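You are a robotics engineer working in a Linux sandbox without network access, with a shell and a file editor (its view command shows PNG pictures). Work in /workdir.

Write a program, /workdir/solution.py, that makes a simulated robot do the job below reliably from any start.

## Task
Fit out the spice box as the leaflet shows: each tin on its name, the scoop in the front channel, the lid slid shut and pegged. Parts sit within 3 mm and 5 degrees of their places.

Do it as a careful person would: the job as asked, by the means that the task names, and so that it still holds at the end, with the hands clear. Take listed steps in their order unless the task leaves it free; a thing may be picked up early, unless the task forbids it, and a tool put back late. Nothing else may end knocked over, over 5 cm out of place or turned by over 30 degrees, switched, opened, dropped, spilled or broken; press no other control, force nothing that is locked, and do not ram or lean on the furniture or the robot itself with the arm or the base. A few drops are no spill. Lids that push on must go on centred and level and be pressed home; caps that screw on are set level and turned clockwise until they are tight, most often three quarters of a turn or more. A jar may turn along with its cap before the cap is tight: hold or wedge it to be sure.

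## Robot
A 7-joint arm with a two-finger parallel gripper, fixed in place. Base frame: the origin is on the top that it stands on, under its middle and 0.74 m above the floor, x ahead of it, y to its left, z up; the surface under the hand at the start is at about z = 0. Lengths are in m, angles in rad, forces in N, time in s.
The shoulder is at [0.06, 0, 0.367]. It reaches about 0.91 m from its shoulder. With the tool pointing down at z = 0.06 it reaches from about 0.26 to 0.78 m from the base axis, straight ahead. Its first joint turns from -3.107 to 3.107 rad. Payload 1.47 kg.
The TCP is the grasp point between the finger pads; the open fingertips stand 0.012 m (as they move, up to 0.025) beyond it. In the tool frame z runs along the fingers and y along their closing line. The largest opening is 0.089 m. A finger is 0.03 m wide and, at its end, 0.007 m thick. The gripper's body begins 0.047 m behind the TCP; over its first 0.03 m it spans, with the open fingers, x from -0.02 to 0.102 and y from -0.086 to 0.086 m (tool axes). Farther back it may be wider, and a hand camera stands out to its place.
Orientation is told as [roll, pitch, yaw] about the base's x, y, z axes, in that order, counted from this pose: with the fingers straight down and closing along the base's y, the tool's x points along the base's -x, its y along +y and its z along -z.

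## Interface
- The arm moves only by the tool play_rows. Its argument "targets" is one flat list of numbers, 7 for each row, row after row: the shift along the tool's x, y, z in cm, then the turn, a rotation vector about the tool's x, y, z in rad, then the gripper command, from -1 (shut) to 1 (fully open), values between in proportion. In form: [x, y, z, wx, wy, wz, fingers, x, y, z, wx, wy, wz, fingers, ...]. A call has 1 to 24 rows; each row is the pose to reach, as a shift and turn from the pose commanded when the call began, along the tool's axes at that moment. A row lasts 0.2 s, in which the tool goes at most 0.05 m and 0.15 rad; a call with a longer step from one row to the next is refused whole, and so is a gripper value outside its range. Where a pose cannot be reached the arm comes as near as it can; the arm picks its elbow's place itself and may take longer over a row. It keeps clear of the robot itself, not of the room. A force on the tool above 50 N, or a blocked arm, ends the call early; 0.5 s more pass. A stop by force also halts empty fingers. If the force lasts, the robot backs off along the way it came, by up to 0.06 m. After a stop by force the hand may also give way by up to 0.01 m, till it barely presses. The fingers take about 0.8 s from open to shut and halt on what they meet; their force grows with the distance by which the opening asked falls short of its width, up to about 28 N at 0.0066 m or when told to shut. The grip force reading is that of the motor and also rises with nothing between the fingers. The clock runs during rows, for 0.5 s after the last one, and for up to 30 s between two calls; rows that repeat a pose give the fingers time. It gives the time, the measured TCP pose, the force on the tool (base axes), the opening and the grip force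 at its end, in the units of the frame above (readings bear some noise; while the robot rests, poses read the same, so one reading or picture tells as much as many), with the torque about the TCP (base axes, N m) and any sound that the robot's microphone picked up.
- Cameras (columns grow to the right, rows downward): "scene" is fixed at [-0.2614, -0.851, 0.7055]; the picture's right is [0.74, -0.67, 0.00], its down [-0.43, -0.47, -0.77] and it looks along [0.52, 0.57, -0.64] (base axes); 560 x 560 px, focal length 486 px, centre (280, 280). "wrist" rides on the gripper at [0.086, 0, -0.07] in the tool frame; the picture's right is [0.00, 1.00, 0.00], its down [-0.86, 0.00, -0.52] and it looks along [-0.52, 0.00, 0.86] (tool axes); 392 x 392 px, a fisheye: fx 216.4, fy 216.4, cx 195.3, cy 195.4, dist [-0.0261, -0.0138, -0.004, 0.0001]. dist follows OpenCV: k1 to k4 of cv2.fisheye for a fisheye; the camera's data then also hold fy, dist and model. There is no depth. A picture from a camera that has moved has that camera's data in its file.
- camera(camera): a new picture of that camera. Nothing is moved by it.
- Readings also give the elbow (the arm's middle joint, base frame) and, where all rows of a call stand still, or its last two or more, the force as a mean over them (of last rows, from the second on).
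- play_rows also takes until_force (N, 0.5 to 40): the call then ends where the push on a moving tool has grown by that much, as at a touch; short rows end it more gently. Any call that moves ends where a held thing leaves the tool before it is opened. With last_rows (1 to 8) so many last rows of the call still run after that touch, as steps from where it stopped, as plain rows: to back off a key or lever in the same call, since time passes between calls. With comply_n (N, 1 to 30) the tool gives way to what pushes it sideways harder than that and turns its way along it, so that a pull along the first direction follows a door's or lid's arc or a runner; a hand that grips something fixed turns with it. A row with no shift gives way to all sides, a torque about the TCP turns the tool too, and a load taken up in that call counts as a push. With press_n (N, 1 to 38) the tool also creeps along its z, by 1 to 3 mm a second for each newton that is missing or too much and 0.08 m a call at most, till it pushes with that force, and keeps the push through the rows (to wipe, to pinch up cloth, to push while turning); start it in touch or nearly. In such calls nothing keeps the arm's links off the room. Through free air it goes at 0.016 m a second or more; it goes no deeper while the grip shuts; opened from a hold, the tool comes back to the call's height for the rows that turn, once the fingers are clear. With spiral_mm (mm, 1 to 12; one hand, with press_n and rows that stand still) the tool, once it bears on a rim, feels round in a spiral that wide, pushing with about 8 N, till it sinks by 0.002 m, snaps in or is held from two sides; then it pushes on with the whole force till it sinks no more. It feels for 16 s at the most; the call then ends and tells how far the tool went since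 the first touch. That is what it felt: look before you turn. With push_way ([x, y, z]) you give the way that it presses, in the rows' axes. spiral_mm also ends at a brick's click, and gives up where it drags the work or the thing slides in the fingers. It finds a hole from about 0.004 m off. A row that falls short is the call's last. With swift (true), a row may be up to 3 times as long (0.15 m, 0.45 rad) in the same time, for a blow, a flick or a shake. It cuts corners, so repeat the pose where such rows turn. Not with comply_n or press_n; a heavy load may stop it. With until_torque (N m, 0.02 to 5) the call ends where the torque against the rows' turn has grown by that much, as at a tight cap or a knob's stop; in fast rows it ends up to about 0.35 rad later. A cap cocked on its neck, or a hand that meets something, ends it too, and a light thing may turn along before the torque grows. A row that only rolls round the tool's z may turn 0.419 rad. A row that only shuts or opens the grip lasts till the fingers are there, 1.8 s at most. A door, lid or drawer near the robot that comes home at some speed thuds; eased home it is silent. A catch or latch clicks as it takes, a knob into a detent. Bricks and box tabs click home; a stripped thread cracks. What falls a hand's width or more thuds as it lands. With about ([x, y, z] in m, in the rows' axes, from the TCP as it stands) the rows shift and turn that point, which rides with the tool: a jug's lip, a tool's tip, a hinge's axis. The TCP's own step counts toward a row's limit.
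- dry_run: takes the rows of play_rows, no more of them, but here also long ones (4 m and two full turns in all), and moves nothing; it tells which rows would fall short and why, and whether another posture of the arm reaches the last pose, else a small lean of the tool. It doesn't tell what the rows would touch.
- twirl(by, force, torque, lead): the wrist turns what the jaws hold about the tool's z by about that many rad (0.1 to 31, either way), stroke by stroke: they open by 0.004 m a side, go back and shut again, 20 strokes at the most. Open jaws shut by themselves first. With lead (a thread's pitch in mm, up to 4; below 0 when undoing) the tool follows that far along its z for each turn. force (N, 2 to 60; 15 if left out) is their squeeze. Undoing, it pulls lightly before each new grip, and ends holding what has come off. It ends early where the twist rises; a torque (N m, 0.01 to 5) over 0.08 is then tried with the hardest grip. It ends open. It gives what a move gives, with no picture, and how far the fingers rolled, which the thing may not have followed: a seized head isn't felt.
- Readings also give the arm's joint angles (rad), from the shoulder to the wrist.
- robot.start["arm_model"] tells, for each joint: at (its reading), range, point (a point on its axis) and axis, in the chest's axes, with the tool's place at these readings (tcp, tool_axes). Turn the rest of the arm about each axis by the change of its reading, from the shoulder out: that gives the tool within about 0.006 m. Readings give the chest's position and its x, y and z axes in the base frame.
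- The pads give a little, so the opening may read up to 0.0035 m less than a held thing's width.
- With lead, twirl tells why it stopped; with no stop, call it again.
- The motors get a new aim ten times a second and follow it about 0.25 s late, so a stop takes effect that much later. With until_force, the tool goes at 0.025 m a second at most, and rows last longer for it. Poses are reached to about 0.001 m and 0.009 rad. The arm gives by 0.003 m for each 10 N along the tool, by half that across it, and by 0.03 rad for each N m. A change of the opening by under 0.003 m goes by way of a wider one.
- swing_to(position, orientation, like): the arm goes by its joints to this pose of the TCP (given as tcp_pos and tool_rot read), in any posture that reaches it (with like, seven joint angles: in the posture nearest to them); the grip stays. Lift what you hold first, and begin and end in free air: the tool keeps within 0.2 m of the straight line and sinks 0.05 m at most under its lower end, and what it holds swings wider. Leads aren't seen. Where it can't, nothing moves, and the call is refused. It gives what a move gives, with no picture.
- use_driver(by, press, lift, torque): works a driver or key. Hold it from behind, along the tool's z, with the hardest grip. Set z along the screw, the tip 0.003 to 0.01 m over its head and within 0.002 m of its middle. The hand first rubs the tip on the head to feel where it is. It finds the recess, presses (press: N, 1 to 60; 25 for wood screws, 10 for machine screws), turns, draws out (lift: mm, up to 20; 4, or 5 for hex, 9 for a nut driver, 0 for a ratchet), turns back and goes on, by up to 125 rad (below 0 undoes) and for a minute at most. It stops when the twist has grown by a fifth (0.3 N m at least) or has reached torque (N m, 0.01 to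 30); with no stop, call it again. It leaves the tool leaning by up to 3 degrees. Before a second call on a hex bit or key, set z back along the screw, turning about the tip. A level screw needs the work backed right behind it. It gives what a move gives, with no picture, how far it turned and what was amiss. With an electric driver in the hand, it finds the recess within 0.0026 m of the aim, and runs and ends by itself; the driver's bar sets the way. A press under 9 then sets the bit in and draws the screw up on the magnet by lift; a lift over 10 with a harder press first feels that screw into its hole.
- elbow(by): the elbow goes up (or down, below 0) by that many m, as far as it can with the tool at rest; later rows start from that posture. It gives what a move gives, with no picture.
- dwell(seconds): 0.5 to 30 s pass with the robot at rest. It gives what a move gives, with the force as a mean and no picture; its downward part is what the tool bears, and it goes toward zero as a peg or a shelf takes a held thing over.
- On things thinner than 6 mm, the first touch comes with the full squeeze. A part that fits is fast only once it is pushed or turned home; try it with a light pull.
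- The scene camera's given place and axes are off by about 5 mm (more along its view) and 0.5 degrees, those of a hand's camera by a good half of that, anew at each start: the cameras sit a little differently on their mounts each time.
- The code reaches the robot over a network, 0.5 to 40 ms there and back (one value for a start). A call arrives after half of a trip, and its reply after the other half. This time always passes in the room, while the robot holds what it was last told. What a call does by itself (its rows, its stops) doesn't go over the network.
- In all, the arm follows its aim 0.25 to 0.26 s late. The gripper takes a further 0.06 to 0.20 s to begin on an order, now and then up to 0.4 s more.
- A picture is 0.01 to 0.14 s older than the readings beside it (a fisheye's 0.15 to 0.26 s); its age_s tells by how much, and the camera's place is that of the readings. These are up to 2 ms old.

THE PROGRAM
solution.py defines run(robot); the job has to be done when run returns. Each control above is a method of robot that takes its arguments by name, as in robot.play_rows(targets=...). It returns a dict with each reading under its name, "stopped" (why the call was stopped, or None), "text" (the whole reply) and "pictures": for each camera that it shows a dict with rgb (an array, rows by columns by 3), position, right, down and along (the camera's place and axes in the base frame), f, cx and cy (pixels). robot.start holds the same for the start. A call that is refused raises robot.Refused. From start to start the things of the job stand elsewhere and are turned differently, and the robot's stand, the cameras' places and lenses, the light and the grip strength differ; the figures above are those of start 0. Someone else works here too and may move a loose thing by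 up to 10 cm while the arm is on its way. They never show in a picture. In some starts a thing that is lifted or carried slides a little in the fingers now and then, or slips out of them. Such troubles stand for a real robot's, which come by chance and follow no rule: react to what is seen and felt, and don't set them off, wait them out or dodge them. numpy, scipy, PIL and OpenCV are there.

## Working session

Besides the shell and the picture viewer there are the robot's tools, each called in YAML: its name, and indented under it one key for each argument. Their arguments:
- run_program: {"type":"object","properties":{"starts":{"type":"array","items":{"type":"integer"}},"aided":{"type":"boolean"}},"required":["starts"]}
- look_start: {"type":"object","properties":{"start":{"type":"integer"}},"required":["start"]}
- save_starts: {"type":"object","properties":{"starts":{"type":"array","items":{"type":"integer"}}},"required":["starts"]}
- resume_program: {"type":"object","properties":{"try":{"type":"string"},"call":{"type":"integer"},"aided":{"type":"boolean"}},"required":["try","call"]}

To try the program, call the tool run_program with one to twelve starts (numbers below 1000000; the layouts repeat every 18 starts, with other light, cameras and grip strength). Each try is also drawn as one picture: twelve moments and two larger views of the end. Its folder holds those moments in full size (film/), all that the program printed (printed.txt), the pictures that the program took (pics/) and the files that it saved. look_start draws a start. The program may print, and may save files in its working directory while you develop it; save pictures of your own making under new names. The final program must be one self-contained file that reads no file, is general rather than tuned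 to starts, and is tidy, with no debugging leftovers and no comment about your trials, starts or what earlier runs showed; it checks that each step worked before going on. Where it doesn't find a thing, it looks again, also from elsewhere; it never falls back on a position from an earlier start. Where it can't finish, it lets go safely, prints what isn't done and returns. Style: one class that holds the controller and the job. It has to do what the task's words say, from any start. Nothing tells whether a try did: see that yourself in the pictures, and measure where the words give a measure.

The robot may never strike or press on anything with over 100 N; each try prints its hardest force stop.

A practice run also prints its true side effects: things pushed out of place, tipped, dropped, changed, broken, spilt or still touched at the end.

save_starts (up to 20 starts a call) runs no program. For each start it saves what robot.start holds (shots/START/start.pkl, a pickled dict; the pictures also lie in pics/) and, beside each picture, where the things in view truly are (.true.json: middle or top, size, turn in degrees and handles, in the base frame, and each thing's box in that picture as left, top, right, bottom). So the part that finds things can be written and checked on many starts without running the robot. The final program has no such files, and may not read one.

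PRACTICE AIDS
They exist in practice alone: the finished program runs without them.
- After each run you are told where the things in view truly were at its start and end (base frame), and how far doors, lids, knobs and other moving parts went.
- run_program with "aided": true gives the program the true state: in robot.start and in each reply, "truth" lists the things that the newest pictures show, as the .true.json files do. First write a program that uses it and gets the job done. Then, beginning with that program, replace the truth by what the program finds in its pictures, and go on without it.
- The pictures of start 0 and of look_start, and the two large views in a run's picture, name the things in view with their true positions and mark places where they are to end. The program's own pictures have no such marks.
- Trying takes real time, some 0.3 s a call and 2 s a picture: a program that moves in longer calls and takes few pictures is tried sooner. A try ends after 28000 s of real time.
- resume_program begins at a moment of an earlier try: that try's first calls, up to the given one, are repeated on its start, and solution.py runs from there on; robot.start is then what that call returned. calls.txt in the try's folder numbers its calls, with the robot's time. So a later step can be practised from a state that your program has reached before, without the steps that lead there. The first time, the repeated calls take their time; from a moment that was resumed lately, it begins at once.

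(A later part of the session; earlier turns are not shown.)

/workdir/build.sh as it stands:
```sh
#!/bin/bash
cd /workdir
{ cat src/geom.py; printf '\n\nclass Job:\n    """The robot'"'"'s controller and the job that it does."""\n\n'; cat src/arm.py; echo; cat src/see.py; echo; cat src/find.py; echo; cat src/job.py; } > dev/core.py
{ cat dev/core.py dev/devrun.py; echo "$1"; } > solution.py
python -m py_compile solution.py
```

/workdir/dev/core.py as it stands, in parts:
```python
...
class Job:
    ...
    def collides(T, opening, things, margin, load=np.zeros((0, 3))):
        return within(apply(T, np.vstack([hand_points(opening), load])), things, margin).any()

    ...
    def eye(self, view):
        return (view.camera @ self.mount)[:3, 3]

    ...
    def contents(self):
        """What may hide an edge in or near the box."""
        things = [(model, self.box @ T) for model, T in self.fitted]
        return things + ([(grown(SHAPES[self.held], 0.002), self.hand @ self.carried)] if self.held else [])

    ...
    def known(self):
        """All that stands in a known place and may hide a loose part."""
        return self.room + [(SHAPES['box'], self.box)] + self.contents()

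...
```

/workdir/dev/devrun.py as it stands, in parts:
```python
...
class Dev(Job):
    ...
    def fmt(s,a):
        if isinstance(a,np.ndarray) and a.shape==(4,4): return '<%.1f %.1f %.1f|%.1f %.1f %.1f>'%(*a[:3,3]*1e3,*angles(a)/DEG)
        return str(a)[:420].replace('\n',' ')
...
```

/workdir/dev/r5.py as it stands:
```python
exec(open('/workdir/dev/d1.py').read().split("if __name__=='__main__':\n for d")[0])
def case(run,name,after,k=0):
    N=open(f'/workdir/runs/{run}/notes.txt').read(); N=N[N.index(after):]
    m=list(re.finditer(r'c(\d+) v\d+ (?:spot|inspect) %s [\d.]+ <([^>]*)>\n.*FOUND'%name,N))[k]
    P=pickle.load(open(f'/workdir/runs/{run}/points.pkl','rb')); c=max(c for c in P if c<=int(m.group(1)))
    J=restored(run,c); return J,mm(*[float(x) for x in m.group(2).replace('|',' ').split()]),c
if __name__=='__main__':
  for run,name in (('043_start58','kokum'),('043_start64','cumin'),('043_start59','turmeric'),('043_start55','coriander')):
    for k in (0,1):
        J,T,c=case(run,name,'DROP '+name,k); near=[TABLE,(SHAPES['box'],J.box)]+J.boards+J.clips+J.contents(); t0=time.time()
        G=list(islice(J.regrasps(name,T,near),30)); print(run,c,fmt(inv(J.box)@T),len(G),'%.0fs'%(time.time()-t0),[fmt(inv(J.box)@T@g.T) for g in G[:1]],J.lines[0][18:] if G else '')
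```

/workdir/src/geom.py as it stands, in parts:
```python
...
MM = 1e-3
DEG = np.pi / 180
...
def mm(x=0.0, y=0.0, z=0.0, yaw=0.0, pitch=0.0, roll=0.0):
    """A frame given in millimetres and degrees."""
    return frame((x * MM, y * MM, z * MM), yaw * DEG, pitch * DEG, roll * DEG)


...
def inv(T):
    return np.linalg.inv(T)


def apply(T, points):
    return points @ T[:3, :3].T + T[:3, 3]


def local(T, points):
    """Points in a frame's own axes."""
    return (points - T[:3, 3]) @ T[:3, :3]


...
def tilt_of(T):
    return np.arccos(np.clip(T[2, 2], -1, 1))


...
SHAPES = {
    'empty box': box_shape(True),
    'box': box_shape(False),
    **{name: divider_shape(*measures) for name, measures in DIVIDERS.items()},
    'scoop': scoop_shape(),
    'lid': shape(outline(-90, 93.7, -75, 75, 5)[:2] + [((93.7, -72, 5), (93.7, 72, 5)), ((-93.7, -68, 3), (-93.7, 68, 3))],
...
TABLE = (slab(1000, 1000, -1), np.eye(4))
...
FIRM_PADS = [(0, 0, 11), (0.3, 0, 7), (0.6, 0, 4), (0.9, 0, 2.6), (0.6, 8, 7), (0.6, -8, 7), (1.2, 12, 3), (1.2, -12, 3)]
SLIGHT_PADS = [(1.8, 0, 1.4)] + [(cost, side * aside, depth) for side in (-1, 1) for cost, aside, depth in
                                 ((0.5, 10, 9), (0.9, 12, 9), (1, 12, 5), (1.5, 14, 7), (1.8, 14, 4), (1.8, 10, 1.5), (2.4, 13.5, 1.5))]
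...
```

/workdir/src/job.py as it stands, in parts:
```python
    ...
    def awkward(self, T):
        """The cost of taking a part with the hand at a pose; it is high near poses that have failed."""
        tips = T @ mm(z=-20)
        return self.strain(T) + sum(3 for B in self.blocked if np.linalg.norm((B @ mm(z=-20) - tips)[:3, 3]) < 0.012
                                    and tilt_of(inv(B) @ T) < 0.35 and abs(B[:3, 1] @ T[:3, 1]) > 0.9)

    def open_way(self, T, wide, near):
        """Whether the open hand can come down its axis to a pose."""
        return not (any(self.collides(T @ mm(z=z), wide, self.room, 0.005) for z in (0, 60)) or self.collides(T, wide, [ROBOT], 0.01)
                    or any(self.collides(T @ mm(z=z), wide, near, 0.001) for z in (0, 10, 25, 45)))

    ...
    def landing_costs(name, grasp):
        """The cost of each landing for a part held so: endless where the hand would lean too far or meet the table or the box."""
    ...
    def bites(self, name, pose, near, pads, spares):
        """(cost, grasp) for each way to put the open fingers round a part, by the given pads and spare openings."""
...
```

```bash
cd /workdir && ./build.sh "" && cat > dev/r6.py <<'EOF'
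exec(open('/workdir/dev/r5.py').read().split("if __name__=='__main__':\n  for run")[0])
from collections import Counter
for run,name in (('043_start58','kokum'),('043_start64','cumin')):
    for k in (0,1):
        J,T,c=case(run,name,'DROP '+name,k); near=[TABLE,(SHAPES['box'],J.box)]+J.boards+J.clips+J.contents()
        print(run,c,fmt(inv(J.box)@T), 'tilt %.0f'%(tilt_of(T)/DEG), 'axis',np.round((inv(J.box)@T)[:3,2],2),'knob',np.round(apply(inv(J.box)@T,np.array([0,0,.04]))/MM,1))
        itself=[(SHAPES[name],np.eye(4))]
        B=sorted(J.bites(name,T,near,FIRM_PADS+SLIGHT_PADS,[(0,0.0065),(0.6,0.004)]),key=first)
        C=Counter()
        for cost,g in B[:6000]:
            tot=cost+J.awkward(T@g.T)+J.landing_costs(name,g).min()
            part=local(g.T,SHAPES[name].hull)
            why=('cost' if tot>=22 else 'deep' if part[np.abs(part[:,0]+0.035)<0.07,2].max()>=0.038 else 'selfclosed' if J.collides(g.held,g.width,itself,-0.001)
                 else 'selfopen' if any(J.collides(g.T@mm(z=z),g.wide,itself,0.001) for z in (0,8,20)) else 'known' if any(J.collides(T@g.T,w,J.known(),0.0005) for w in (g.width,round((g.width+g.wide)/2,4)))
                 else 'way' if not J.open_way(T@g.T,g.wide,near) else 'OK')
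            C[(g.width,why)]+=1
        print(len(B),sorted(C.items()))
EOF
python dev/r6.py
```

```text
043_start58 376 <-57.3 -22.7 25.1|100.9 48.0 0.0> tilt 48 axis [-0.14  0.73  0.67] knob [-63.    6.5  51.9]
0 []
043_start58 376 <-57.7 -22.0 26.2|101.8 46.1 0.0> tilt 46 axis [-0.15  0.71  0.69] knob [-63.6   6.2  53.9]
2 [((0.014, 'OK'), 1), ((0.014, 'known'), 1)]
043_start64 330 <53.0 22.0 31.0|88.9 65.2 0.0> tilt 65 axis [0.02 0.91 0.42] knob [53.7 58.3 47.8]
388 [((0.03, 'OK'), 136), ((0.03, 'known'), 244), ((0.03, 'way'), 8)]
043_start64 330 <55.2 34.2 25.7|88.5 46.6 0.0> tilt 47 axis [0.02 0.73 0.69] knob [56.  63.3 53.2]
4 [((0.014, 'way'), 4)]
```

```bash
cd /workdir && cat src/find.py
```

```text
    # ----------------------------------------------------------------- looking

    def look(self):
        self.state = self.robot.dwell(seconds=0.6)
        return self.develop(self.robot.camera(camera='wrist')['pictures']['wrist'], self.hand, self.state['width'])

    def look_at(self, point, yaw, height, slant=10, aside=0.0):
        """A picture of a point, taken with the hand at a height and near a yaw; close to the robot the hand leans outward."""
        def stand(turn, lean):
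            pivot = frame(point, bearing(point))
            T = frame((*point[:2], height), yaw + turn * DEG) @ frame((0.086 - (height + 0.07 - point[2]) * np.tan(slant * DEG), aside, 0))
            T = pivot @ mm(pitch=lean) @ inv(pivot) @ T
            wrist = (T @ mm(z=250))[:3, 3]
            shift = (wrist[:2] - AXIS) * (np.clip(radius(wrist), 0.24, 0.68) / radius(wrist) - 1)
            T[:3, 3] = (*T[:2, 3] + shift, max(height, self.ceiling + 0.02))
            while self.collides(T, self.opening, self.room + [ROBOT], 0.02):
                T[2, 3] += 0.02
            return self.strain(T) + abs(turn) / 90 + lean / 15 + 25 * np.linalg.norm(shift) + 20 * T[2, 3], T

        self.opening = self.opening if self.held else OPEN
        self.travel(min((stand(*way) for way in product(range(-180, 180, 20), (0, 12, 24))), key=first)[1])
        return self.look()

    def survey(self, out=0.33):
        """Pictures of the whole table from high up; the arm starts on them with its elbow up and its joints unwound."""
        self.fingers(OPEN)
        self.go(frame((0, 0, max(0, 0.36 - self.hand[2, 3]))) @ self.hand)
        ways = np.array([60, 20, -20, -60]) * DEG * np.copysign(1, self.hand[1, 3])
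        self.unwind(ways, out)
        views = []
        for way in ways:
            stand = frame(perch(way, out), way + np.pi, 0.45)
            if not self.collides(stand, OPEN, self.room, 0.005):
                self.travel(stand)
                views.append(self.look())
        return views

    def ground(self, views, paints, z):
        """For a grid of places at a height: the most and the mean that the views show of some paints, 0.4 if unseen."""
        grid = np.stack(np.meshgrid(np.arange(-0.15, 0.9, 0.004), np.arange(-0.9, 0.9, 0.004), [z], indexing='ij'), -1)[:, :, 0]
        seen = np.array([self.in_sight(v, grid, self.room) for v in views])
        shown = np.array([self.sample(sum(v.paint[p] for p in paints), self.project(v, grid)) for v in views]) * seen
        return grid, shown.max(0), (shown.sum(0) + 0.04) / (seen.sum(0) + 0.1)

    @staticmethod
    def best_rectangle(grid, votes, centre, cell):
        """The frame of the rectangle round a centre that gathers the most votes, and its spans in mm; cell is in mm too."""
        def rectangle(yaw):
            T = frame(centre, yaw * DEG)
            sums = np.histogram2d(*local(T, grid).reshape(-1, 3).T[:2], 240, [(-120 * cell * MM, 120 * cell * MM)] * 2, weights=votes.ravel())[0]
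            spans = [(100, 140)] * 2
            for axis in (0, 1, 0, 1):
                total = np.cumsum(np.moveaxis(sums, axis, 0)[:, slice(*spans[1 - axis])].sum(1))
                spans[axis] = (total[:100].argmin() + 1, total[140:].argmax() + 141)
            return sums[slice(*spans[0]), slice(*spans[1])].sum(), T, cell * (np.array(spans) - 120)

        rough = max(range(0, 90, 4), key=lambda yaw: rectangle(yaw)[0])
        return max(map(rectangle, range(rough - 3, rough + 4)), key=first)[1:]

    def find_walls(self, views):
        """Fit a rectangle to the table's top, and take walls to stand on its edges but for the robot's own."""
        grid, _, shown = self.ground(views, ('table',), 0.003)
        T, ((x0, x1), (y0, y1)) = self.best_rectangle(grid, shown - 0.4, self.box[:3, 3], 10)
        edges = [T @ mm(yaw=yaw) @ mm(far) for yaw, far in ((0, x1), (90, y1), (180, -x0), (270, -y0))]
        self.room += [(WALL, edge) for edge in edges if local(edge, np.r_[AXIS, 0])[0] < -0.3]

    def find_boards(self, views):
        """Fit a rectangle to each of the two boards that the parts lie on."""
        grid, _, shown = self.ground(views, ('board',), 0.01)
        shown[(np.abs(local(self.box, grid)[..., :2]) < (0.11, 0.095)).all(2)] = 0
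        mask = cv2.morphologyEx((shown > 0.45).astype(np.uint8), cv2.MORPH_OPEN, np.ones((2, 2)))
        outlines = cv2.findContours(cv2.morphologyEx(mask, cv2.MORPH_CLOSE, np.ones((7, 7))), cv2.RETR_EXTERNAL, cv2.CHAIN_APPROX_SIMPLE)[0]
        votes = mask - self.ground(views, ('table',), 0.01)[1] - 0.1
        self.boards = []
        for contour in sorted((c for c in outlines if cv2.contourArea(c) > 500), key=cv2.contourArea)[::-1][:2]:
            col, row = cv2.minAreaRect(contour)[0]
            T, spans = self.best_rectangle(grid, votes, grid[round(row), round(col)] * (1, 1, 0), 2)
            self.boards.append((slab(*np.ptp(spans, axis=1) / 2, 9), T @ mm(*spans.mean(1))))

    def free_table(self, views, without=None):
        """A function that tells how far points are from anything that stands on the table."""
        grid, shown, _ = self.ground(views, ('table', 'black'), 0.003)
        free = cv2.medianBlur((shown > 0.5).astype(np.uint8), 3)
        under = (np.abs(local(self.box, grid)[..., :2]) < (0.101, 0.086)).all(2)
        free[under] = without == 'box'
        room = cv2.distanceTransform(cv2.morphologyEx(free, cv2.MORPH_CLOSE, np.ones((3, 3))), cv2.DIST_L2, 5) * 0.004

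        def gap(points):
            i, j = np.moveaxis(np.round((points[..., :2] - grid[0, 0, :2]) / 0.004).astype(int), -1, 0)
            return room[np.clip(i, 0, room.shape[0] - 1), np.clip(j, 0, room.shape[1] - 1)]
        return gap

    def contents(self):
        """What may hide an edge in or near the box."""
        things = [(model, self.box @ T) for model, T in self.fitted]
        return things + ([(grown(SHAPES[self.held], 0.002), self.hand @ self.carried)] if self.held else [])

    def box_alone(self, model, view, middle):
        """The box's pose as one picture shows it, whatever the error in the camera's mount."""
        T = self.scan(model, np.eye(4), [view], middle, 0.12, 0.003, most=1)[0][1]
        ray = self.eye(view) - T[:3, 3]
        fits = [self.fit(model, frame(ray / ray[2] * rise * MM) @ T, [view], (5, 5, 5, 0.5, 0.5, 3), reaches=(4, 3, 2, 1.5)) for rise in range(-16, 17, 8)]
        return max(fits, key=lambda pose: self.support(model, pose, [view])[0])

    def calibrate(self, middle):
        """Correct the camera's mount by pictures of the empty box from all round; returns the box's pose and the pictures."""
        model = SHAPES['empty box']
        views = [self.look_at(middle, bearing(middle) + turn * DEG, z, slant)
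                 for turn, z, slant in ((60, 0.2, 12), (130, 0.16, 25), (180, 0.24, 8), (230, 0.16, 12), (300, 0.2, 25))]
        poses = [self.box_alone(model, view, middle) for view in views]
        agree = [k for k, T in enumerate(poses) if np.linalg.norm((T - poses[-1])[:2, 3]) < 0.035 and turn_of(inv(T) @ poses[-1]) < 0.07]
        if len(agree) < 4:
            raise Trouble('the pictures of the box do not agree')
        views, level = [views[k] for k in agree], frame(poses[-1][:3, 3] * (1, 1, 0), angles(poses[-1])[0])
        return self.fit(model, level, views, (10, 10, 0, 0, 0, 3), reaches=(3, 3, 2, 1.5, 1.5), singly=[poses[k] for k in agree]), views

    def find_box(self, views):
        """Find the box in a survey and measure its pose from close by; the first time, the camera is calibrated on it."""
        model = SHAPES['box' if self.fitted else 'empty box']
        for _, guess in self.scan(model, np.eye(4), views, (0.36, 0), 0.6, 0.004, self.room, most=2):
            if not self.room:
                self.room = [(SHAPES['leaflet'], T) for mark, T in
                             self.scan(SHAPES['leaflet'], np.eye(4), views, guess[:2, 3], 0.55, 0.008, most=1) if mark > 0.12]
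            middle, before = guess[:3, 3] + (0, 0, 0.04), (self.box, self.mount)
            if self.box is None:
                self.box, close = self.calibrate(middle)
            else:
                self.box = self.facing(guess)
                close = [self.look_at(middle, bearing(middle) + np.pi, 0.24, 8)]
                self.track_box(close[0])
            if self.support(model, self.box, close, self.contents())[0] > 0.7:
                return
            self.box, self.mount = before
        raise Trouble('the box was not found')

    def facing(self, T):
        """A pose found for the box, turned to face the way that the box did before."""
        return min(T, T @ mm(yaw=180), key=lambda pose: turn_of(inv(self.box) @ pose))

    def track_box(self, view):
        """Bring the box's pose up to date from a picture; False if it does not show the box near where it was."""
        model, before, fits = SHAPES['box'], self.box, []
        for reach in (0, 0.03, 0.13):
            if reach:
                self.box = before
                found = self.scan(model, np.eye(4), [view], before[:2, 3], reach, 0.0025, self.contents()[len(self.fitted):], most=1)
                self.box = self.facing(found[0][1])
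            self.box = self.fit(model, self.box, [view], (3, 3, 0, 0, 0, 2), self.contents(), reaches=(4, 3, 2, 1.5))
            # Edges both along and across have to agree; those out of sight are trusted only if the box has stayed put.
            ways = [self.hits(running(model, axis), self.box, [view], self.contents()) for axis in (0, 1)]
            mark = min((sum(hits) + 2.2 * (not reach)) / (len(hits) + 3) for hits in ways) - 0.1 * bool(reach)
            fits.append((mark * (sum(map(len, ways)) >= 12), self.box))
            if fits[-1][0] > 0.7:
                break
        mark, T = max(fits, key=first)
        self.box = T if mark > 0.58 else before
        return mark > 0.58

    def see_box(self, view):
        """Track the box, from higher up if need be; False if the hand had to move for it."""
        if self.track_box(view):
            return True
        for height in (0.22, 0.3):
            # The lid would hide the box from right above it.
            if self.held == 'lid':
                self.move(mm(z=40) @ self.hand)
            if self.track_box(self.look() if self.held == 'lid' else self.look_at(self.box[:3, 3], angles(self.hand)[0], height, 5)):
                return False
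        if self.held:
            raise Trouble('the box is no longer in sight')
        self.find_box(self.survey())
        return False

    def take_stock(self, views):
        """Find the boards in a survey and take nearer pictures of each."""
        self.find_boards(views)
        self.overview, self.emptied, self.parked = views + self.view_boards(), [], []

    def view_boards(self):
        middles = sorted((T[:3, 3] for _, T in self.boards), key=lambda p: np.linalg.norm(p - self.hand[:3, 3]))
        return [self.look_at(middle, bearing(middle) + turn * DEG, 0.26, 12) for middle in middles for turn in (125, 235)]

    def known(self):
        """All that stands in a known place and may hide a loose part."""
        return self.room + [(SHAPES['box'], self.box)] + self.contents()

    def woodwork(self):
        """The box, the mouth of its groove and the parts in it."""
        return [(SHAPES['box'], self.box), (GROOVE, self.box)] + self.contents()

    def levels(self, name, point, reach):
        """The heights in mm of the flat tops that a part may rest on within reach of a point."""
        boxed = (np.abs(local(self.box, point)[:2]) < np.array([0.095, 0.08]) + reach).all()
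        off = min([(np.abs(local(T, point)[:2]) - board.blocks[0, 1, :2]).max() for board, T in self.boards] or [0])
        return (([16, 10] if name == 'scoop' else [10]) * int(boxed or off < reach + 0.06) + [0] * int(off > -reach - 0.02)
                + {'scoop': [38], 'lid': [58.1, 69], 'peg': [63.1]}.get(name, []) * int(boxed))

    def mark(self, name, T, views):
        """How well the pictures bear a part's pose out; 0 for a pose inside the table, the box or a part that is fitted already."""
        model, inner = SHAPES[name], apply(inv(self.box) @ T, SHAPES[name].middle)
        if apply(T, model.hull)[:, 2].min() < -0.003 or within(apply(T, model.spots[0][0]), self.known(), 0.0005).mean() > 0.25:
            return 0.0
        if name == 'peg' and (np.abs(inner[:2]) < (0.093, 0.078)).all() and (inner[2] < 0.06 or np.hypot(*inner[:2]) < 0.02):
            return 0.0
        edges, paints = self.support(model, T, views, self.known())
        paints *= 1 - 0.8 * within(apply(T, model.hull), self.boards, -0.004).mean()
        if name not in DIVIDERS:
            return edges * paints
        # Two short dividers that stand in line look much like the long one.
        if name == 'long divider' and any(self.support(SHAPES['short divider'], T @ mm(x), views, self.known())[0] > edges + 0.03 for x in (-28.3, 28.3)):
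            return 0.0
        # The box and the shadows on a board have much the same paint as a divider, and the box has edges that it might borrow.
        pieces = apply(T, model.mid[:, None] + model.half[:, None] * [[-1], [1]])
        borrowed = np.mean([self.foreign(view, pieces, self.woodwork()) for view in views])
        sunk = within(apply(T, model.mid), self.known(), -0.0015).mean()
        return edges ** 3 * paints ** 0.25 * np.interp(borrowed, (0.2, 0.6), (1, 0.3)) * np.interp(sunk, (0, 0.1), (1, 0.6))

    def refine(self, name, T, views):
        """The mark and the best fit near a rough pose; the part keeps its height and its lean."""
        model, upright = SHAPES[name], tilt_of(T) < 0.6
        pivot = frame(apply(T, model.middle), angles(T)[0] if upright else 0)
        play = (3, 3, 0, 0, 0, 3 * bool(model.period or tilt_of(T) % np.pi > 0.01))
        starts = [np.eye(4)] + [mm(x, y, yaw=yaw) for x, y, yaw in product((-3, 3), (-3.5, 0, 3.5), (-1.5, 1.5)) if name in DIVIDERS]
        if name == 'lid':
            T = self.hole_last(self.fit(model, T, views, play, self.known(), pivot), views)
        fits = [self.fit(model, pivot @ start @ inv(pivot) @ T, views, play, self.known(), pivot, (4, 3, 2, 1.5)) for start in starts]
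        return max(((self.mark(name, T, views), T) for T in fits), key=first)

    def spot(self, name, views, point, reach, rests):
        """The best mark and pose of a part that lies in one of some ways within reach of a point; the right way up is the likeliest."""
        cell = 0.002 if reach > 0.04 else 0.0013
        rough = [guess for rest in rests for guess in self.scan(SHAPES[name], rest, views, point, reach, cell, self.known(), most=2)]
        found = [self.refine(name, T, views) for _, T in sorted(rough, key=first, reverse=True)[:6]]
        mark, T = max(found, key=lambda fit: fit[0] * (1 - 0.18 * (name != 'peg' and tilt_of(fit[1]) > 1)))
        self.note('spot', name, round(mark, 2), T)
        return mark, T

    def along_edges(self, name, views, point):
        """Rough poses of a divider that lies in any way near a point: each has one of its edges on an edge that the pictures show."""
        model, half, out = SHAPES[name], DIVIDERS[name][0] / 2, []
        for ends in self.free_edges(views, point, [TABLE] + self.woodwork() + self.boards):
            way, seen = unit(ends[1] - ends[0]), np.linalg.norm(ends[1] - ends[0]) / 2 / MM
            line = frame(ends.mean(0), np.arctan2(way[1], way[0]), -np.arcsin(way[2]))
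            for spare, edge in [(half - seen, mm(z=-44))] + [(22 - seen, mm(pitch=90) @ mm(half, 0, -22))] * int(seen < 25):
                rolls = np.array([line @ mm(roll=roll) @ mm(y=y) @ edge for roll in range(0, 360, 12) for y in (-2.4, 2.4)])
                slides = np.array([mm(*way * x) for x in np.linspace(-1, 1, int(max(spare, 0) / 2) + 1) * max(spare, 0)])
                poses = (slides[:, None] @ rolls).reshape(-1, 4, 4)
                turns = poses[:, :3, :3].transpose(0, 2, 1)
                points = model.mid[::2] @ turns + poses[:, None, :3, 3]
                marks = self.edginess(views, points, unit(model.half[::2]) @ turns).mean((0, 2)) * (points[..., 2].min(1) > -0.004)
                out.append(poses[marks.argmax()])
        return out

    def inspect(self, name, views, point):
        """The mark and the pose of a part that may lie or lean in any way near a point; the first picture is from above."""
        model, kind, eye = SHAPES[name], KINDS[name], self.eye(views[0])
        resting = self.spot(name, views, point, 0.045, [laid(name, *way, z) for way in RESTS[kind] for z in self.levels(name, point, 0.03)])
        boxed = (np.abs(local(self.box, point)[:2]) < (0.14, 0.125)).all()
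        # The pictures tell little about the lean of a small, shiny part, and outside the box it seldom has one.
        slight = name in ('scoop', 'peg') and not boxed
        if resting[0] > ({'scoop': 0.5, 'peg': 0.36}[name] if slight else 0.65):
            return resting
        loose = np.array([1, 1, 1, kind != 'scoop', 1, 1])

        def fitted(T, play, reaches):
            T = self.fit(model, T, views, play * loose, self.known(), frame(apply(T, model.middle), angles(T)[0]), reaches)
            return self.mark(name, T, views), T

        fits = [resting]
        if kind == 'divider':
            fits += [fitted(T, (3, 3, 3, 6, 6, 3), (4, 3, 2, 1.5)) for T in self.along_edges(name, views, point)]
        ways = RESTS[kind] + LEANS[kind] if kind != 'divider' or max(map(first, fits)) < 0.4 else []
        guesses = [guess for way in ways for z in [7] + [35, 62] * int(boxed)
                   for guess in self.scan(model, laid(name, *way, z), views[:1], point, 0.045, (1.3 if name == 'peg' else 2.4) * MM, self.known(), most=1)]
        for _, T in sorted(guesses, key=first, reverse=True)[:12]:
            ray = eye - apply(T, model.middle)
            fits += [fitted(frame(ray / ray[2] * rise * MM) @ T, (5, 5, 5, 10, 10, 5), (7, 5, 3, 2)) for rise in (-14, -7, 0, 7, 14, 24)]
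        for size in (12, 6, 3):
            best = max(fits, key=first)[1]
            middle = frame(apply(best, model.middle), angles(best)[0])
            starts = [middle @ twist(sign * size * np.repeat([0.5 * MM, DEG], 3) * np.eye(6)[k]) @ inv(middle) @ best
                      for k in np.flatnonzero(loose) for sign in (-1, 1)]
            starts += [best @ mm(z=2 * model.middle[2] / MM, roll=180)] * (kind in ('divider', 'scoop'))
            fits += [fitted(T, (3, 3, 3, 6, 6, 3), (4, 3, 2, 1.5)) for T in starts]
        mark, best = max(fits, key=first)
        if not model.period:
            best = frame(best[:3, 3], np.arctan2(best[1, 2], best[0, 2]), tilt_of(best))
        mark, best = max(resting, (mark * (0.7 if slight else 0.9), self.hole_last(best, views) if name == 'lid' else best), key=first)
        self.note('inspect', name, round(mark, 2), best)
        return mark, best

    def guesses(self, name, views, centres, reach, most, fallen):
        """Rough poses of a part in wide pictures, the likeliest first, each in a place of its own."""
        model, ways, out = SHAPES[name], RESTS[KINDS[name]], []
        ways, others = (ways, self.known()) if fallen else (ways[:1 + (name == 'peg')], self.room + [(SOLID_BOX, self.box)])
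        seen = [apply(pose, model.middle) for other, pose in self.contents() if other is model] + self.emptied * (not fallen)
        seen += [self.box[:3, 3]] * (name == 'peg')
        found = [guess for centre in centres for way in ways for z in {10} | {58.1, 63.1} & set(self.levels(name, centre, reach) * fallen)
                 for guess in self.scan(model, laid(name, *way, z), views, centre, reach, 0.003 if reach < 0.5 else 0.004, others, 5 + len(seen))]
        for mark, T in sorted(found, key=first, reverse=True):
            middle = apply(T, model.middle)
            walled = within(apply(T, model.spots[0][0]), [(SHAPES['box'] if fallen else SOLID_BOX, self.box)], 0.008).mean() > 0.8
            if len(out) < most and all(np.linalg.norm((middle - p)[:2]) > 0.025 for p in seen) and not (walled and name in DIVIDERS):
                self.note('guess', name, round(mark, 2), T)
                seen.append(middle)
                out.append(T)
        return out

    def glance(self, name, guess):
        """The mark, the pose and a picture of a part that stands near a guess the way that it was laid out."""
        model, ways = SHAPES[name], RESTS[KINDS[name]][:1 + (name == 'peg')]
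        point, yaw = apply(guess, model.middle), angles(guess if model.period else self.box)[0]
        yaw = min(yaw, yaw + np.pi, key=lambda a: self.strain(frame(point, a)))
        views = [self.look_at(point, yaw, 0.19 if name == 'lid' else 0.15, 10, {'divider': 0.04, 'scoop': 0.05}.get(KINDS[name], 0))]
        for reach in (0.025, 0.13):
            mark, T = self.spot(name, views, point, reach, [laid(name, *way, z) for way in ways for z in self.levels(name, point, 0)])
            if mark > 0.45:
                break
        return mark, T if mark > 0.25 else guess, views

    def study(self, name, point):
        """The mark, the pose and three pictures of a part that lies in any way near a point."""
        rise = 0.04 * (name == 'lid') + max(0, point[2] - 0.04)
        views = [self.look_at(point, bearing(point) + turn * DEG, z + rise, slant) for turn, z, slant in ((180, 0.17, 3), (130, 0.14, 27), (230, 0.14, 27))]
        mark, T = self.inspect(name, views, point)
        return mark, self.notches_right(name, T, views) if name in DIVIDERS else T, views

    def leads(self, name):
        """Lists of points near which a part may lie in any way: where it was last, then all over the table."""
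        middle = SHAPES[name].middle
        if self.last_seen is not None:
            point, self.last_seen = self.last_seen, None
            wide = self.look_at(point, angles(self.hand)[0], 0.24, 5)
            self.track_box(wide)
            points = [apply(T, middle) for T in self.guesses(name, [wide], [point], 0.17, 2, True)]
            yield points + [point] if points and np.linalg.norm((points[0] - point)[:2]) < 0.04 else [point] + points
        for out in (0.33, 0.4):
            views = self.survey(out)
            self.find_box(views)
            self.take_stock(views)
            yield [apply(T, middle) for T in self.guesses(name, self.overview, [np.array([0.25, 0, 0])], 0.66, 4, True)]

    def find(self, name):
        """A loose part's pose and the close pictures that show it."""
        model, doubtful = SHAPES[name], []
        if self.standing is not None:
            point = apply(self.standing, model.middle)
            views = [self.look_at(point, bearing(point) + turn * DEG, 0.17, 25) for turn in (130, 230)]
            self.track_box(views[1])
            T = self.fit(model, self.standing, views, (2, 2, 1, 2, 2, 2), self.known(), frame(point), (5, 3, 2, 1.5))
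            self.note('standing', self.support(model, T, views, self.known()), T)
            if self.support(model, T, views, self.known())[0] > 0.55:
                return T, views
            self.standing = None
        if self.last_seen is None:
            # The tins' knobs look much like the peg, so it is sought in new pictures.
            for guess in self.guesses(name, self.view_boards() if name == 'peg' else self.overview, [T[:3, 3] for _, T in self.boards], 0.3, 2, False):
                mark, T, views = self.glance(name, guess)
                if mark > 0.45:
                    return T, views
                doubtful.append(apply(T, model.middle))
        for points in chain([doubtful], self.leads(name)):
            found = [(0,)]
            for point in points:
                found.append(self.study(name, point))
                if found[-1][0] > 0.5:
                    break
            if max(map(first, found)) > 0.36:
                return max(found, key=first)[1:]
        raise Trouble(f'the {name} was not found')
```

```bash
cd /workdir && cat dev/devrun.py dev/exp5.py; cat m.sh
```

```text
import pickle, traceback, os, warnings, time
warnings.filterwarnings('ignore',message='Gimbal')
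class Proxy:
    def __init__(s,r): s._r=r; s.n=0; s.start=r.start; s.Refused=r.Refused
    def __getattr__(s,k):
        f=getattr(s._r,k)
        def g(**a):
            s.n+=1; r=f(**a)
            if k=='dry_run': s.dry=(len(a['targets'])//7,r['text'])
            return r
        return g
class Dev(Job):
    def __init__(s,robot):
        super().__init__(Proxy(robot)); s.log=[]; s.lines=[]; s.points={}; s.lost=0; s.t0=time.time()
    def fmt(s,a):
        if isinstance(a,np.ndarray) and a.shape==(4,4): return '<%.1f %.1f %.1f|%.1f %.1f %.1f>'%(*a[:3,3]*1e3,*angles(a)/DEG)
        return str(a)[:420].replace('\n',' ')
    def note(s,*a):
        if a[0] in ('grip','laid','STOP','hook') and tilt_of(s.hand)>0.3: a=a+('q',np.round(s.state['joint angles'],1))
        s.lines.append('%4.0f c%d v%d '%(s.state['t'],s.robot.n,len(s.log)-1)+' '.join(s.fmt(x) for x in a))
        if s.state['t']>T_MAX or time.time()-s.t0>R_MAX: s.lines.append('TIMEOUT'); raise KeyboardInterrupt
        if a[0]=='TROUBLE':
            s.checkpoint(); s.lost+=1
            if s.lost>=GIVE_UP: raise KeyboardInterrupt
    def checkpoint(s):
        s.points[s.robot.n]=dict({k:getattr(s,k) for k in 'opening mount box boards emptied held gripped carried last_seen grasp ceiling standing label'.split()},
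            leaf=[T for _,T in s.room[:1]],nfit=len(s.fitted),over=[v.src for v in s.overview])
        s.points[s.robot.n].update(clipped=[(n,T) for m,T in s.clips for n in CLIPS if CLIPS[n] is m],emptied=list(s.emptied),parked=list(s.parked),blocked=list(s.blocked))
        s.note('POINT',len(s.fitted))
        if len(s.fitted)>=STOP_AT: raise KeyboardInterrupt
    def restore(s,run,call):
        P=pickle.load(open(f'/workdir/runs/{run}/points.pkl','rb'))[call]
        for k,v in P.items():
            if hasattr(s,k): setattr(s,k,v)
        s.room=[(SHAPES['leaflet'],T) for T in P['leaf']]; s.fitted=[(SHAPES[n],T) for n,T in STEPS[:P['nfit']]]
        s.clips=[(CLIPS[n],T) for n,T in P.get('clipped',CLIPPED)]
        s.overview=[s.dev(l) for l in P['over']]; s.robot.n=call; s.find_walls(s.overview[:4]); s.find_boards(s.overview[:4])
        s.emptied=[np.r_[p[:2],0] for p in s.emptied]
        if not isinstance(s.boards[0],tuple): s.boards=[(slab(125,130,9),frame(b*(1,1,0),angles(s.box)[0])) for b in s.boards]
    def dev(s,l):
        v=s.develop(l['pic'],l['hand'],l['width']); v.src=l; return v
    def play(s,poses,**o):
        try: return super().play(poses,**o)
        finally:
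            st=s.state['stopped']
            if st and 'changed by as much' not in st: s.note('STOP',st,s.hand)
            for k,v in s.state.items():
                if 'sound' in k or 'heard' in k: s.note('SOUND',v)
    def reachable(s,goals,opening):
        s.robot.dry=None; ok=super().reachable(goals,opening)
        if not ok: s.note('UNREACH',goals[-2],s.robot.dry)
        return ok
    def look(s):
        s.state=s.robot.dwell(seconds=0.6); r=s.robot.camera(camera='wrist'); pic=r['pictures']['wrist']
        s.log.append(dict(pic=pic,hand=s.hand,width=s.state['width'],q=s.state['joint angles'],truth=r.get('truth'),held=s.held,carried=s.carried,gripped=s.gripped,box=s.box,mount=s.mount,nfit=len(s.fitted),t=s.state['t']))
        if s.held and r.get('truth'):
            ts=[t for t in r['truth'] if s.held in t['name'] and (s.held!='lid' or 'peg' not in t['name'])]
            if ts:
                t=min(ts,key=lambda t:np.linalg.norm(np.array(t['centre'])-s.hand[:3,3])); E=s.hand@s.gripped
                c=apply(E,np.array([0,0,t['size'][2]/2]))
                s.note('truth',np.round(s.hand[:3,:3].T@(np.array(t['centre'])-c)*1e3,1),'tilt',t['tilt'],'exp %.0f'%(tilt_of(E)/DEG),'w %.1f'%(s.state['width']*1e3))
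        return s.dev(s.log[-1])
T_MAX=3500; R_MAX=5000; CLIPPED=[]; GIVE_UP=5; STOP_AT=99; RESUME=None
def run(robot):
    J=Dev(robot)
    try:
        if RESUME:
            J.restore(*RESUME)
            if J.held or J.last_seen is not None or J.hand[2,3]<0.11: J.recover(STEPS[len(J.fitted)][1])
        J.run()
    except KeyboardInterrupt: pass
    except Exception as e:
        J.lines.append(traceback.format_exc()); print('EXC',repr(e)[:200])
    print('fitted',len(J.fitted))
    open('notes.txt','w').write('\n'.join(J.lines)+'\n'); pickle.dump(J.log,open('log.pkl','wb')); pickle.dump(J.points,open('points.pkl','wb'))

class Dropper(Dev):
    plan={}; left=None
    def drop(s,poses=()):
        rows=s.rows(list(poses)+[poses[-1] if len(poses) else s.hand]*2)
        for j in range(max(0,len(poses)-1),len(poses)+2): rows[7*j+6]=2*(s.state['width']+0.012)/OPEN-1
        s.left=None; s.state=s.robot.play_rows(targets=rows); s.note('DROP',s.held,s.hand)
        s.state=s.robot.play_rows(targets=s.rows([s.hand]*3)); s.play([s.hand]*2)
    def play(s,poses,**o):
        if s.held and s.left is not None and not o:
            if s.left<len(poses): s.drop(poses[:s.left+1])
            s.left=max(0,s.left-len(poses))
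        return super().play(poses,**o)
    def line_up(s,pose):
        mode=s.plan.pop(len(s.fitted),None)
        if mode=='way':
            g=s.hand_for(pose); n=len(s.route([g],s.clear_height(g),0.028,0.09)); s.left=int(s.rng.integers(2,max(3,n-1)))
        if mode:
            g=s.hand_for(mm(*s.rng.normal(0,(20,20,0,12)))@pose@mm(z=25)); s.travel(g); s.drop()
        super().line_up(pose)
    def find(s,name):
        T,views=super().find(name); ts=[t for v in views for t in v.src['truth'] or [] if name in t['name'] and 'board' not in t['name'] and (name!='lid' or 'peg' not in t['name'])]
        if ts:
            c=apply(T,SHAPES[name].middle); t=min(ts,key=lambda t:np.linalg.norm(t['centre']-c))
            if len(views)>1 or np.linalg.norm(t['centre']-c)>0.004: s.note('FOUND',np.round((t['centre']-c)*1e3,1),'tilt %d/%.0f'%(t['tilt'],tilt_of(T)/DEG),'inbox',np.round(apply(inv(s.box),np.array(t['centre']))*1e3))
        return T,views
def run(robot):
    J=Dropper(robot); J.rng=np.random.default_rng(int(robot.start['pictures']['scene']['rgb'].astype(int).sum())+SEED)
    J.plan={k:J.rng.choice(['way','box'],p=[1-PBOX,PBOX]) for k in DROPS if J.rng.random()<PDROP}
    J.note('PLAN',J.plan)
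    try:
        if RESUME:
            J.restore(*RESUME); J.plan={k:v for k,v in J.plan.items() if k>len(J.fitted)}
            if J.held or J.last_seen is not None or J.hand[2,3]<0.11: J.recover(STEPS[len(J.fitted)][1])
        J.run()
    except KeyboardInterrupt: pass
    except Exception as e:
        J.lines.append(traceback.format_exc()); print('EXC',repr(e)[:200])
    print('fitted',len(J.fitted))
    open('notes.txt','w').write('\n'.join(J.lines)+'\n'); pickle.dump(J.log,open('log.pkl','wb')); pickle.dump(J.points,open('points.pkl','wb'))
SEED=1; PBOX=0.6; PDROP=1; DROPS=range(11)
#!/bin/bash
grep -v -E "UNREACH|guess|POINT|notches${2:+|$2}" /workdir/runs/$1*/notes.txt | sed -e 's/stopped in row //; s/; the commanded pose is now the measured one//; s/short divider/short/; s/long divider/long/' | awk '/regrasp/{r=$0;n++;next} {if(r){print r " #" n; r="";n=0} print}' | cut -c1-170
```

```bash
cd /workdir && grep -n "" runs/043_start61/notes.txt | grep -v guess | tail -60 | head -42 | cut -c1-330
```

```text
602:3136 c2252 v255 laid <162.3 -277.1 6.9|-46.6 89.8 -146.3>
605:3157 c2270 v259 spot peg 0.71 <163.3 -276.3 6.9|0.0 90.0 -100.5>
606:3157 c2270 v259 FOUND [-1.1 -1.   0.1] tilt 90/90 inbox [504. -84.   7.]
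607:3157 c2270 v259 regrasp 0.4 <-18.0 0.0 30.0|0.0 -90.0 0.0> 0.014 0.026
608:3176 c2281 v259 grip peg 0.0136 <0.4 0.0 0.8|-0.1 -0.3 -0.1> True
609:3180 c2286 v259 park 0.1 4.1 <163.1 -277.3 6.9|0.0 90.0 -100.0> <157.8 -247.4 25.7|100.0 -0.3 0.0>
610:3192 c2290 v259 laid <163.1 -278.6 6.9|-35.2 89.8 -135.0>
613:3216 c2310 v263 spot peg 0.73 <164.2 -278.2 6.9|0.0 90.0 -100.9>
614:3216 c2310 v263 FOUND [-0.8 -1.1  0.1] tilt 90/90 inbox [506. -83.   7.]
615:3216 c2311 v263 UNREACH <157.4 -242.8 29.7|100.9 45.0 -0.0> (6, "would fall short: row 2, 3, 4, 5, 6 (row 2: the arm would meet the robot's body; short by 0.018 m and 0.401 rad; no clear posture reaches the last pose from here; it does with the tool turned by [-0.035, 0.175, -0.192] rad about the base axes)")
616:3216 c2312 v263 UNREACH <157.4 -242.8 29.7|100.9 45.0 -0.0> (6, "would fall short: row 2, 3, 4, 5, 6 (row 2: the arm would meet the robot's body; short by 0.018 m and 0.401 rad; no clear posture reaches the last pose from here; it does with the tool turned by [-0.035, 0.175, -0.192] rad about the base axes)")
617:3216 c2313 v263 UNREACH <157.4 -242.8 29.7|100.9 45.0 -0.0> (6, "would fall short: row 2, 3, 4, 5, 6 (row 2: the arm would meet the robot's body; short by 0.018 m and 0.401 rad; no clear posture reaches the last pose from here; it does with the tool turned by [-0.035, 0.175, -0.192] rad about the base axes)")
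618:3216 c2314 v263 UNREACH <157.4 -242.8 29.7|100.9 45.0 -0.0> (6, "would fall short: row 2, 3, 4, 5, 6 (row 2: the arm would meet the robot's body; short by 0.018 m and 0.401 rad; no clear posture reaches the last pose from here; it does with the tool turned by [-0.035, 0.175, -0.192] rad about the base axes)")
619:3216 c2315 v263 UNREACH <157.4 -242.8 29.7|100.9 45.0 -0.0> (6, "would fall short: row 2, 3, 4, 5, 6 (row 2: the arm would meet the robot's body; short by 0.018 m and 0.401 rad; no clear posture reaches the last pose from here; it does with the tool turned by [-0.035, 0.175, -0.192] rad about the base axes)")
620:3216 c2315 v263 regrasp 0.4 <-18.0 0.0 30.0|0.0 -90.0 0.0> 0.014 0.026
621:3233 c2325 v263 grip peg 0.0142 <-0.6 -0.7 0.7|-0.3 -0.1 -0.1> True
622:3238 c2330 v263 park 0.1 4.1 <163.1 -277.3 6.9|0.0 90.0 -100.0> <157.9 -248.4 25.6|100.0 -0.1 0.0>
623:3250 c2334 v263 laid <164.1 -277.8 7.0|-80.3 89.9 180.0>
626:3271 c2352 v267 spot peg 0.66 <164.9 -277.5 6.9|0.0 90.0 -100.5>
627:3271 c2352 v267 FOUND [-0.7 -0.8  0.1] tilt 90/90 inbox [505. -82.   7.]
628:3271 c2353 v267 UNREACH <158.4 -242.0 29.7|100.5 45.0 0.0> (6, "would fall short: row 2, 3, 4, 5, 6 (row 2: the arm would meet the robot's body; short by 0.018 m and 0.384 rad; no clear posture reaches the last pose from here; it does with the tool turned by [-0.035, 0.175, -0.192] rad about the base axes)")
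629:3271 c2354 v267 UNREACH <158.4 -242.0 29.7|100.5 45.0 0.0> (6, "would fall short: row 2, 3, 4, 5, 6 (row 2: the arm would meet the robot's body; short by 0.018 m and 0.384 rad; no clear posture reaches the last pose from here; it does with the tool turned by [-0.035, 0.175, -0.192] rad about the base axes)")
630:3271 c2355 v267 UNREACH <158.4 -242.0 29.7|100.5 45.0 0.0> (6, "would fall short: row 2, 3, 4, 5, 6 (row 2: the arm would meet the robot's body; short by 0.018 m and 0.384 rad; no clear posture reaches the last pose from here; it does with the tool turned by [-0.035, 0.175, -0.192] rad about the base axes)")
631:3271 c2356 v267 UNREACH <158.4 -242.0 29.7|100.5 45.0 0.0> (6, "would fall short: row 2, 3, 4, 5, 6 (row 2: the arm would meet the robot's body; short by 0.018 m and 0.384 rad; no clear posture reaches the last pose from here; it does with the tool turned by [-0.035, 0.175, -0.192] rad about the base axes)")
632:3271 c2357 v267 UNREACH <158.4 -242.0 29.7|100.5 45.0 0.0> (6, "would fall short: row 2, 3, 4, 5, 6 (row 2: the arm would meet the robot's body; short by 0.018 m and 0.384 rad; no clear posture reaches the last pose from here; it does with the tool turned by [-0.035, 0.175, -0.192] rad about the base axes)")
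633:3271 c2357 v267 regrasp 0.4 <-18.0 0.0 30.0|0.0 -90.0 0.0> 0.014 0.026
634:3291 c2369 v267 grip peg 0.0138 <0.0 -0.8 1.2|-0.2 -0.2 -0.0> True
635:3295 c2374 v267 park 0.1 4.1 <163.1 -277.3 6.9|0.0 90.0 -100.0> <157.8 -247.7 26.1|100.0 -0.2 0.0>
636:3307 c2378 v267 laid <163.0 -277.9 6.8|-80.1 89.9 -180.0>
639:3328 c2394 v271 spot peg 0.67 <167.9 -276.6 6.9|0.0 90.0 -100.9>
640:3328 c2394 v271 FOUND [-1.6 -0.7  0.1] tilt 90/90 inbox [504. -80.   7.]
641:3328 c2394 v271 regrasp 0.4 <-18.0 0.0 30.0|0.0 -90.0 0.0> 0.014 0.026
642:3347 c2405 v271 grip peg 0.0138 <0.4 -0.5 0.3|-0.1 -0.1 0.2> True
643:3352 c2410 v271 park 0.1 4.1 <163.1 -277.3 6.9|0.0 90.0 -100.0> <157.8 -247.4 25.2|100.0 -0.1 -0.0>
644:3364 c2414 v271 laid <162.1 -276.6 7.1|78.4 89.7 -21.8>
647:3386 c2432 v275 spot peg 0.72 <163.3 -276.1 6.9|0.0 90.0 -101.2>
648:3386 c2432 v275 FOUND [-0.9 -1.2  0.1] tilt 90/90 inbox [504. -84.   7.]
649:3386 c2432 v275 regrasp 0.4 <-18.0 0.0 30.0|0.0 -90.0 0.0> 0.014 0.026
650:3404 c2442 v275 grip peg 0.0141 <0.1 -0.2 1.2|-0.4 -0.5 -0.1> True
651:3409 c2447 v275 park 0.1 4.1 <163.1 -277.3 6.9|0.0 90.0 -100.0> <157.8 -247.7 26.1|100.0 -0.5 -0.0>
652:3421 c2451 v275 laid <162.9 -276.8 6.6|100.0 89.8 -0.0>
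655:3442 c2469 v279 spot peg 0.71 <163.1 -275.1 6.9|0.0 90.0 -101.0>
```

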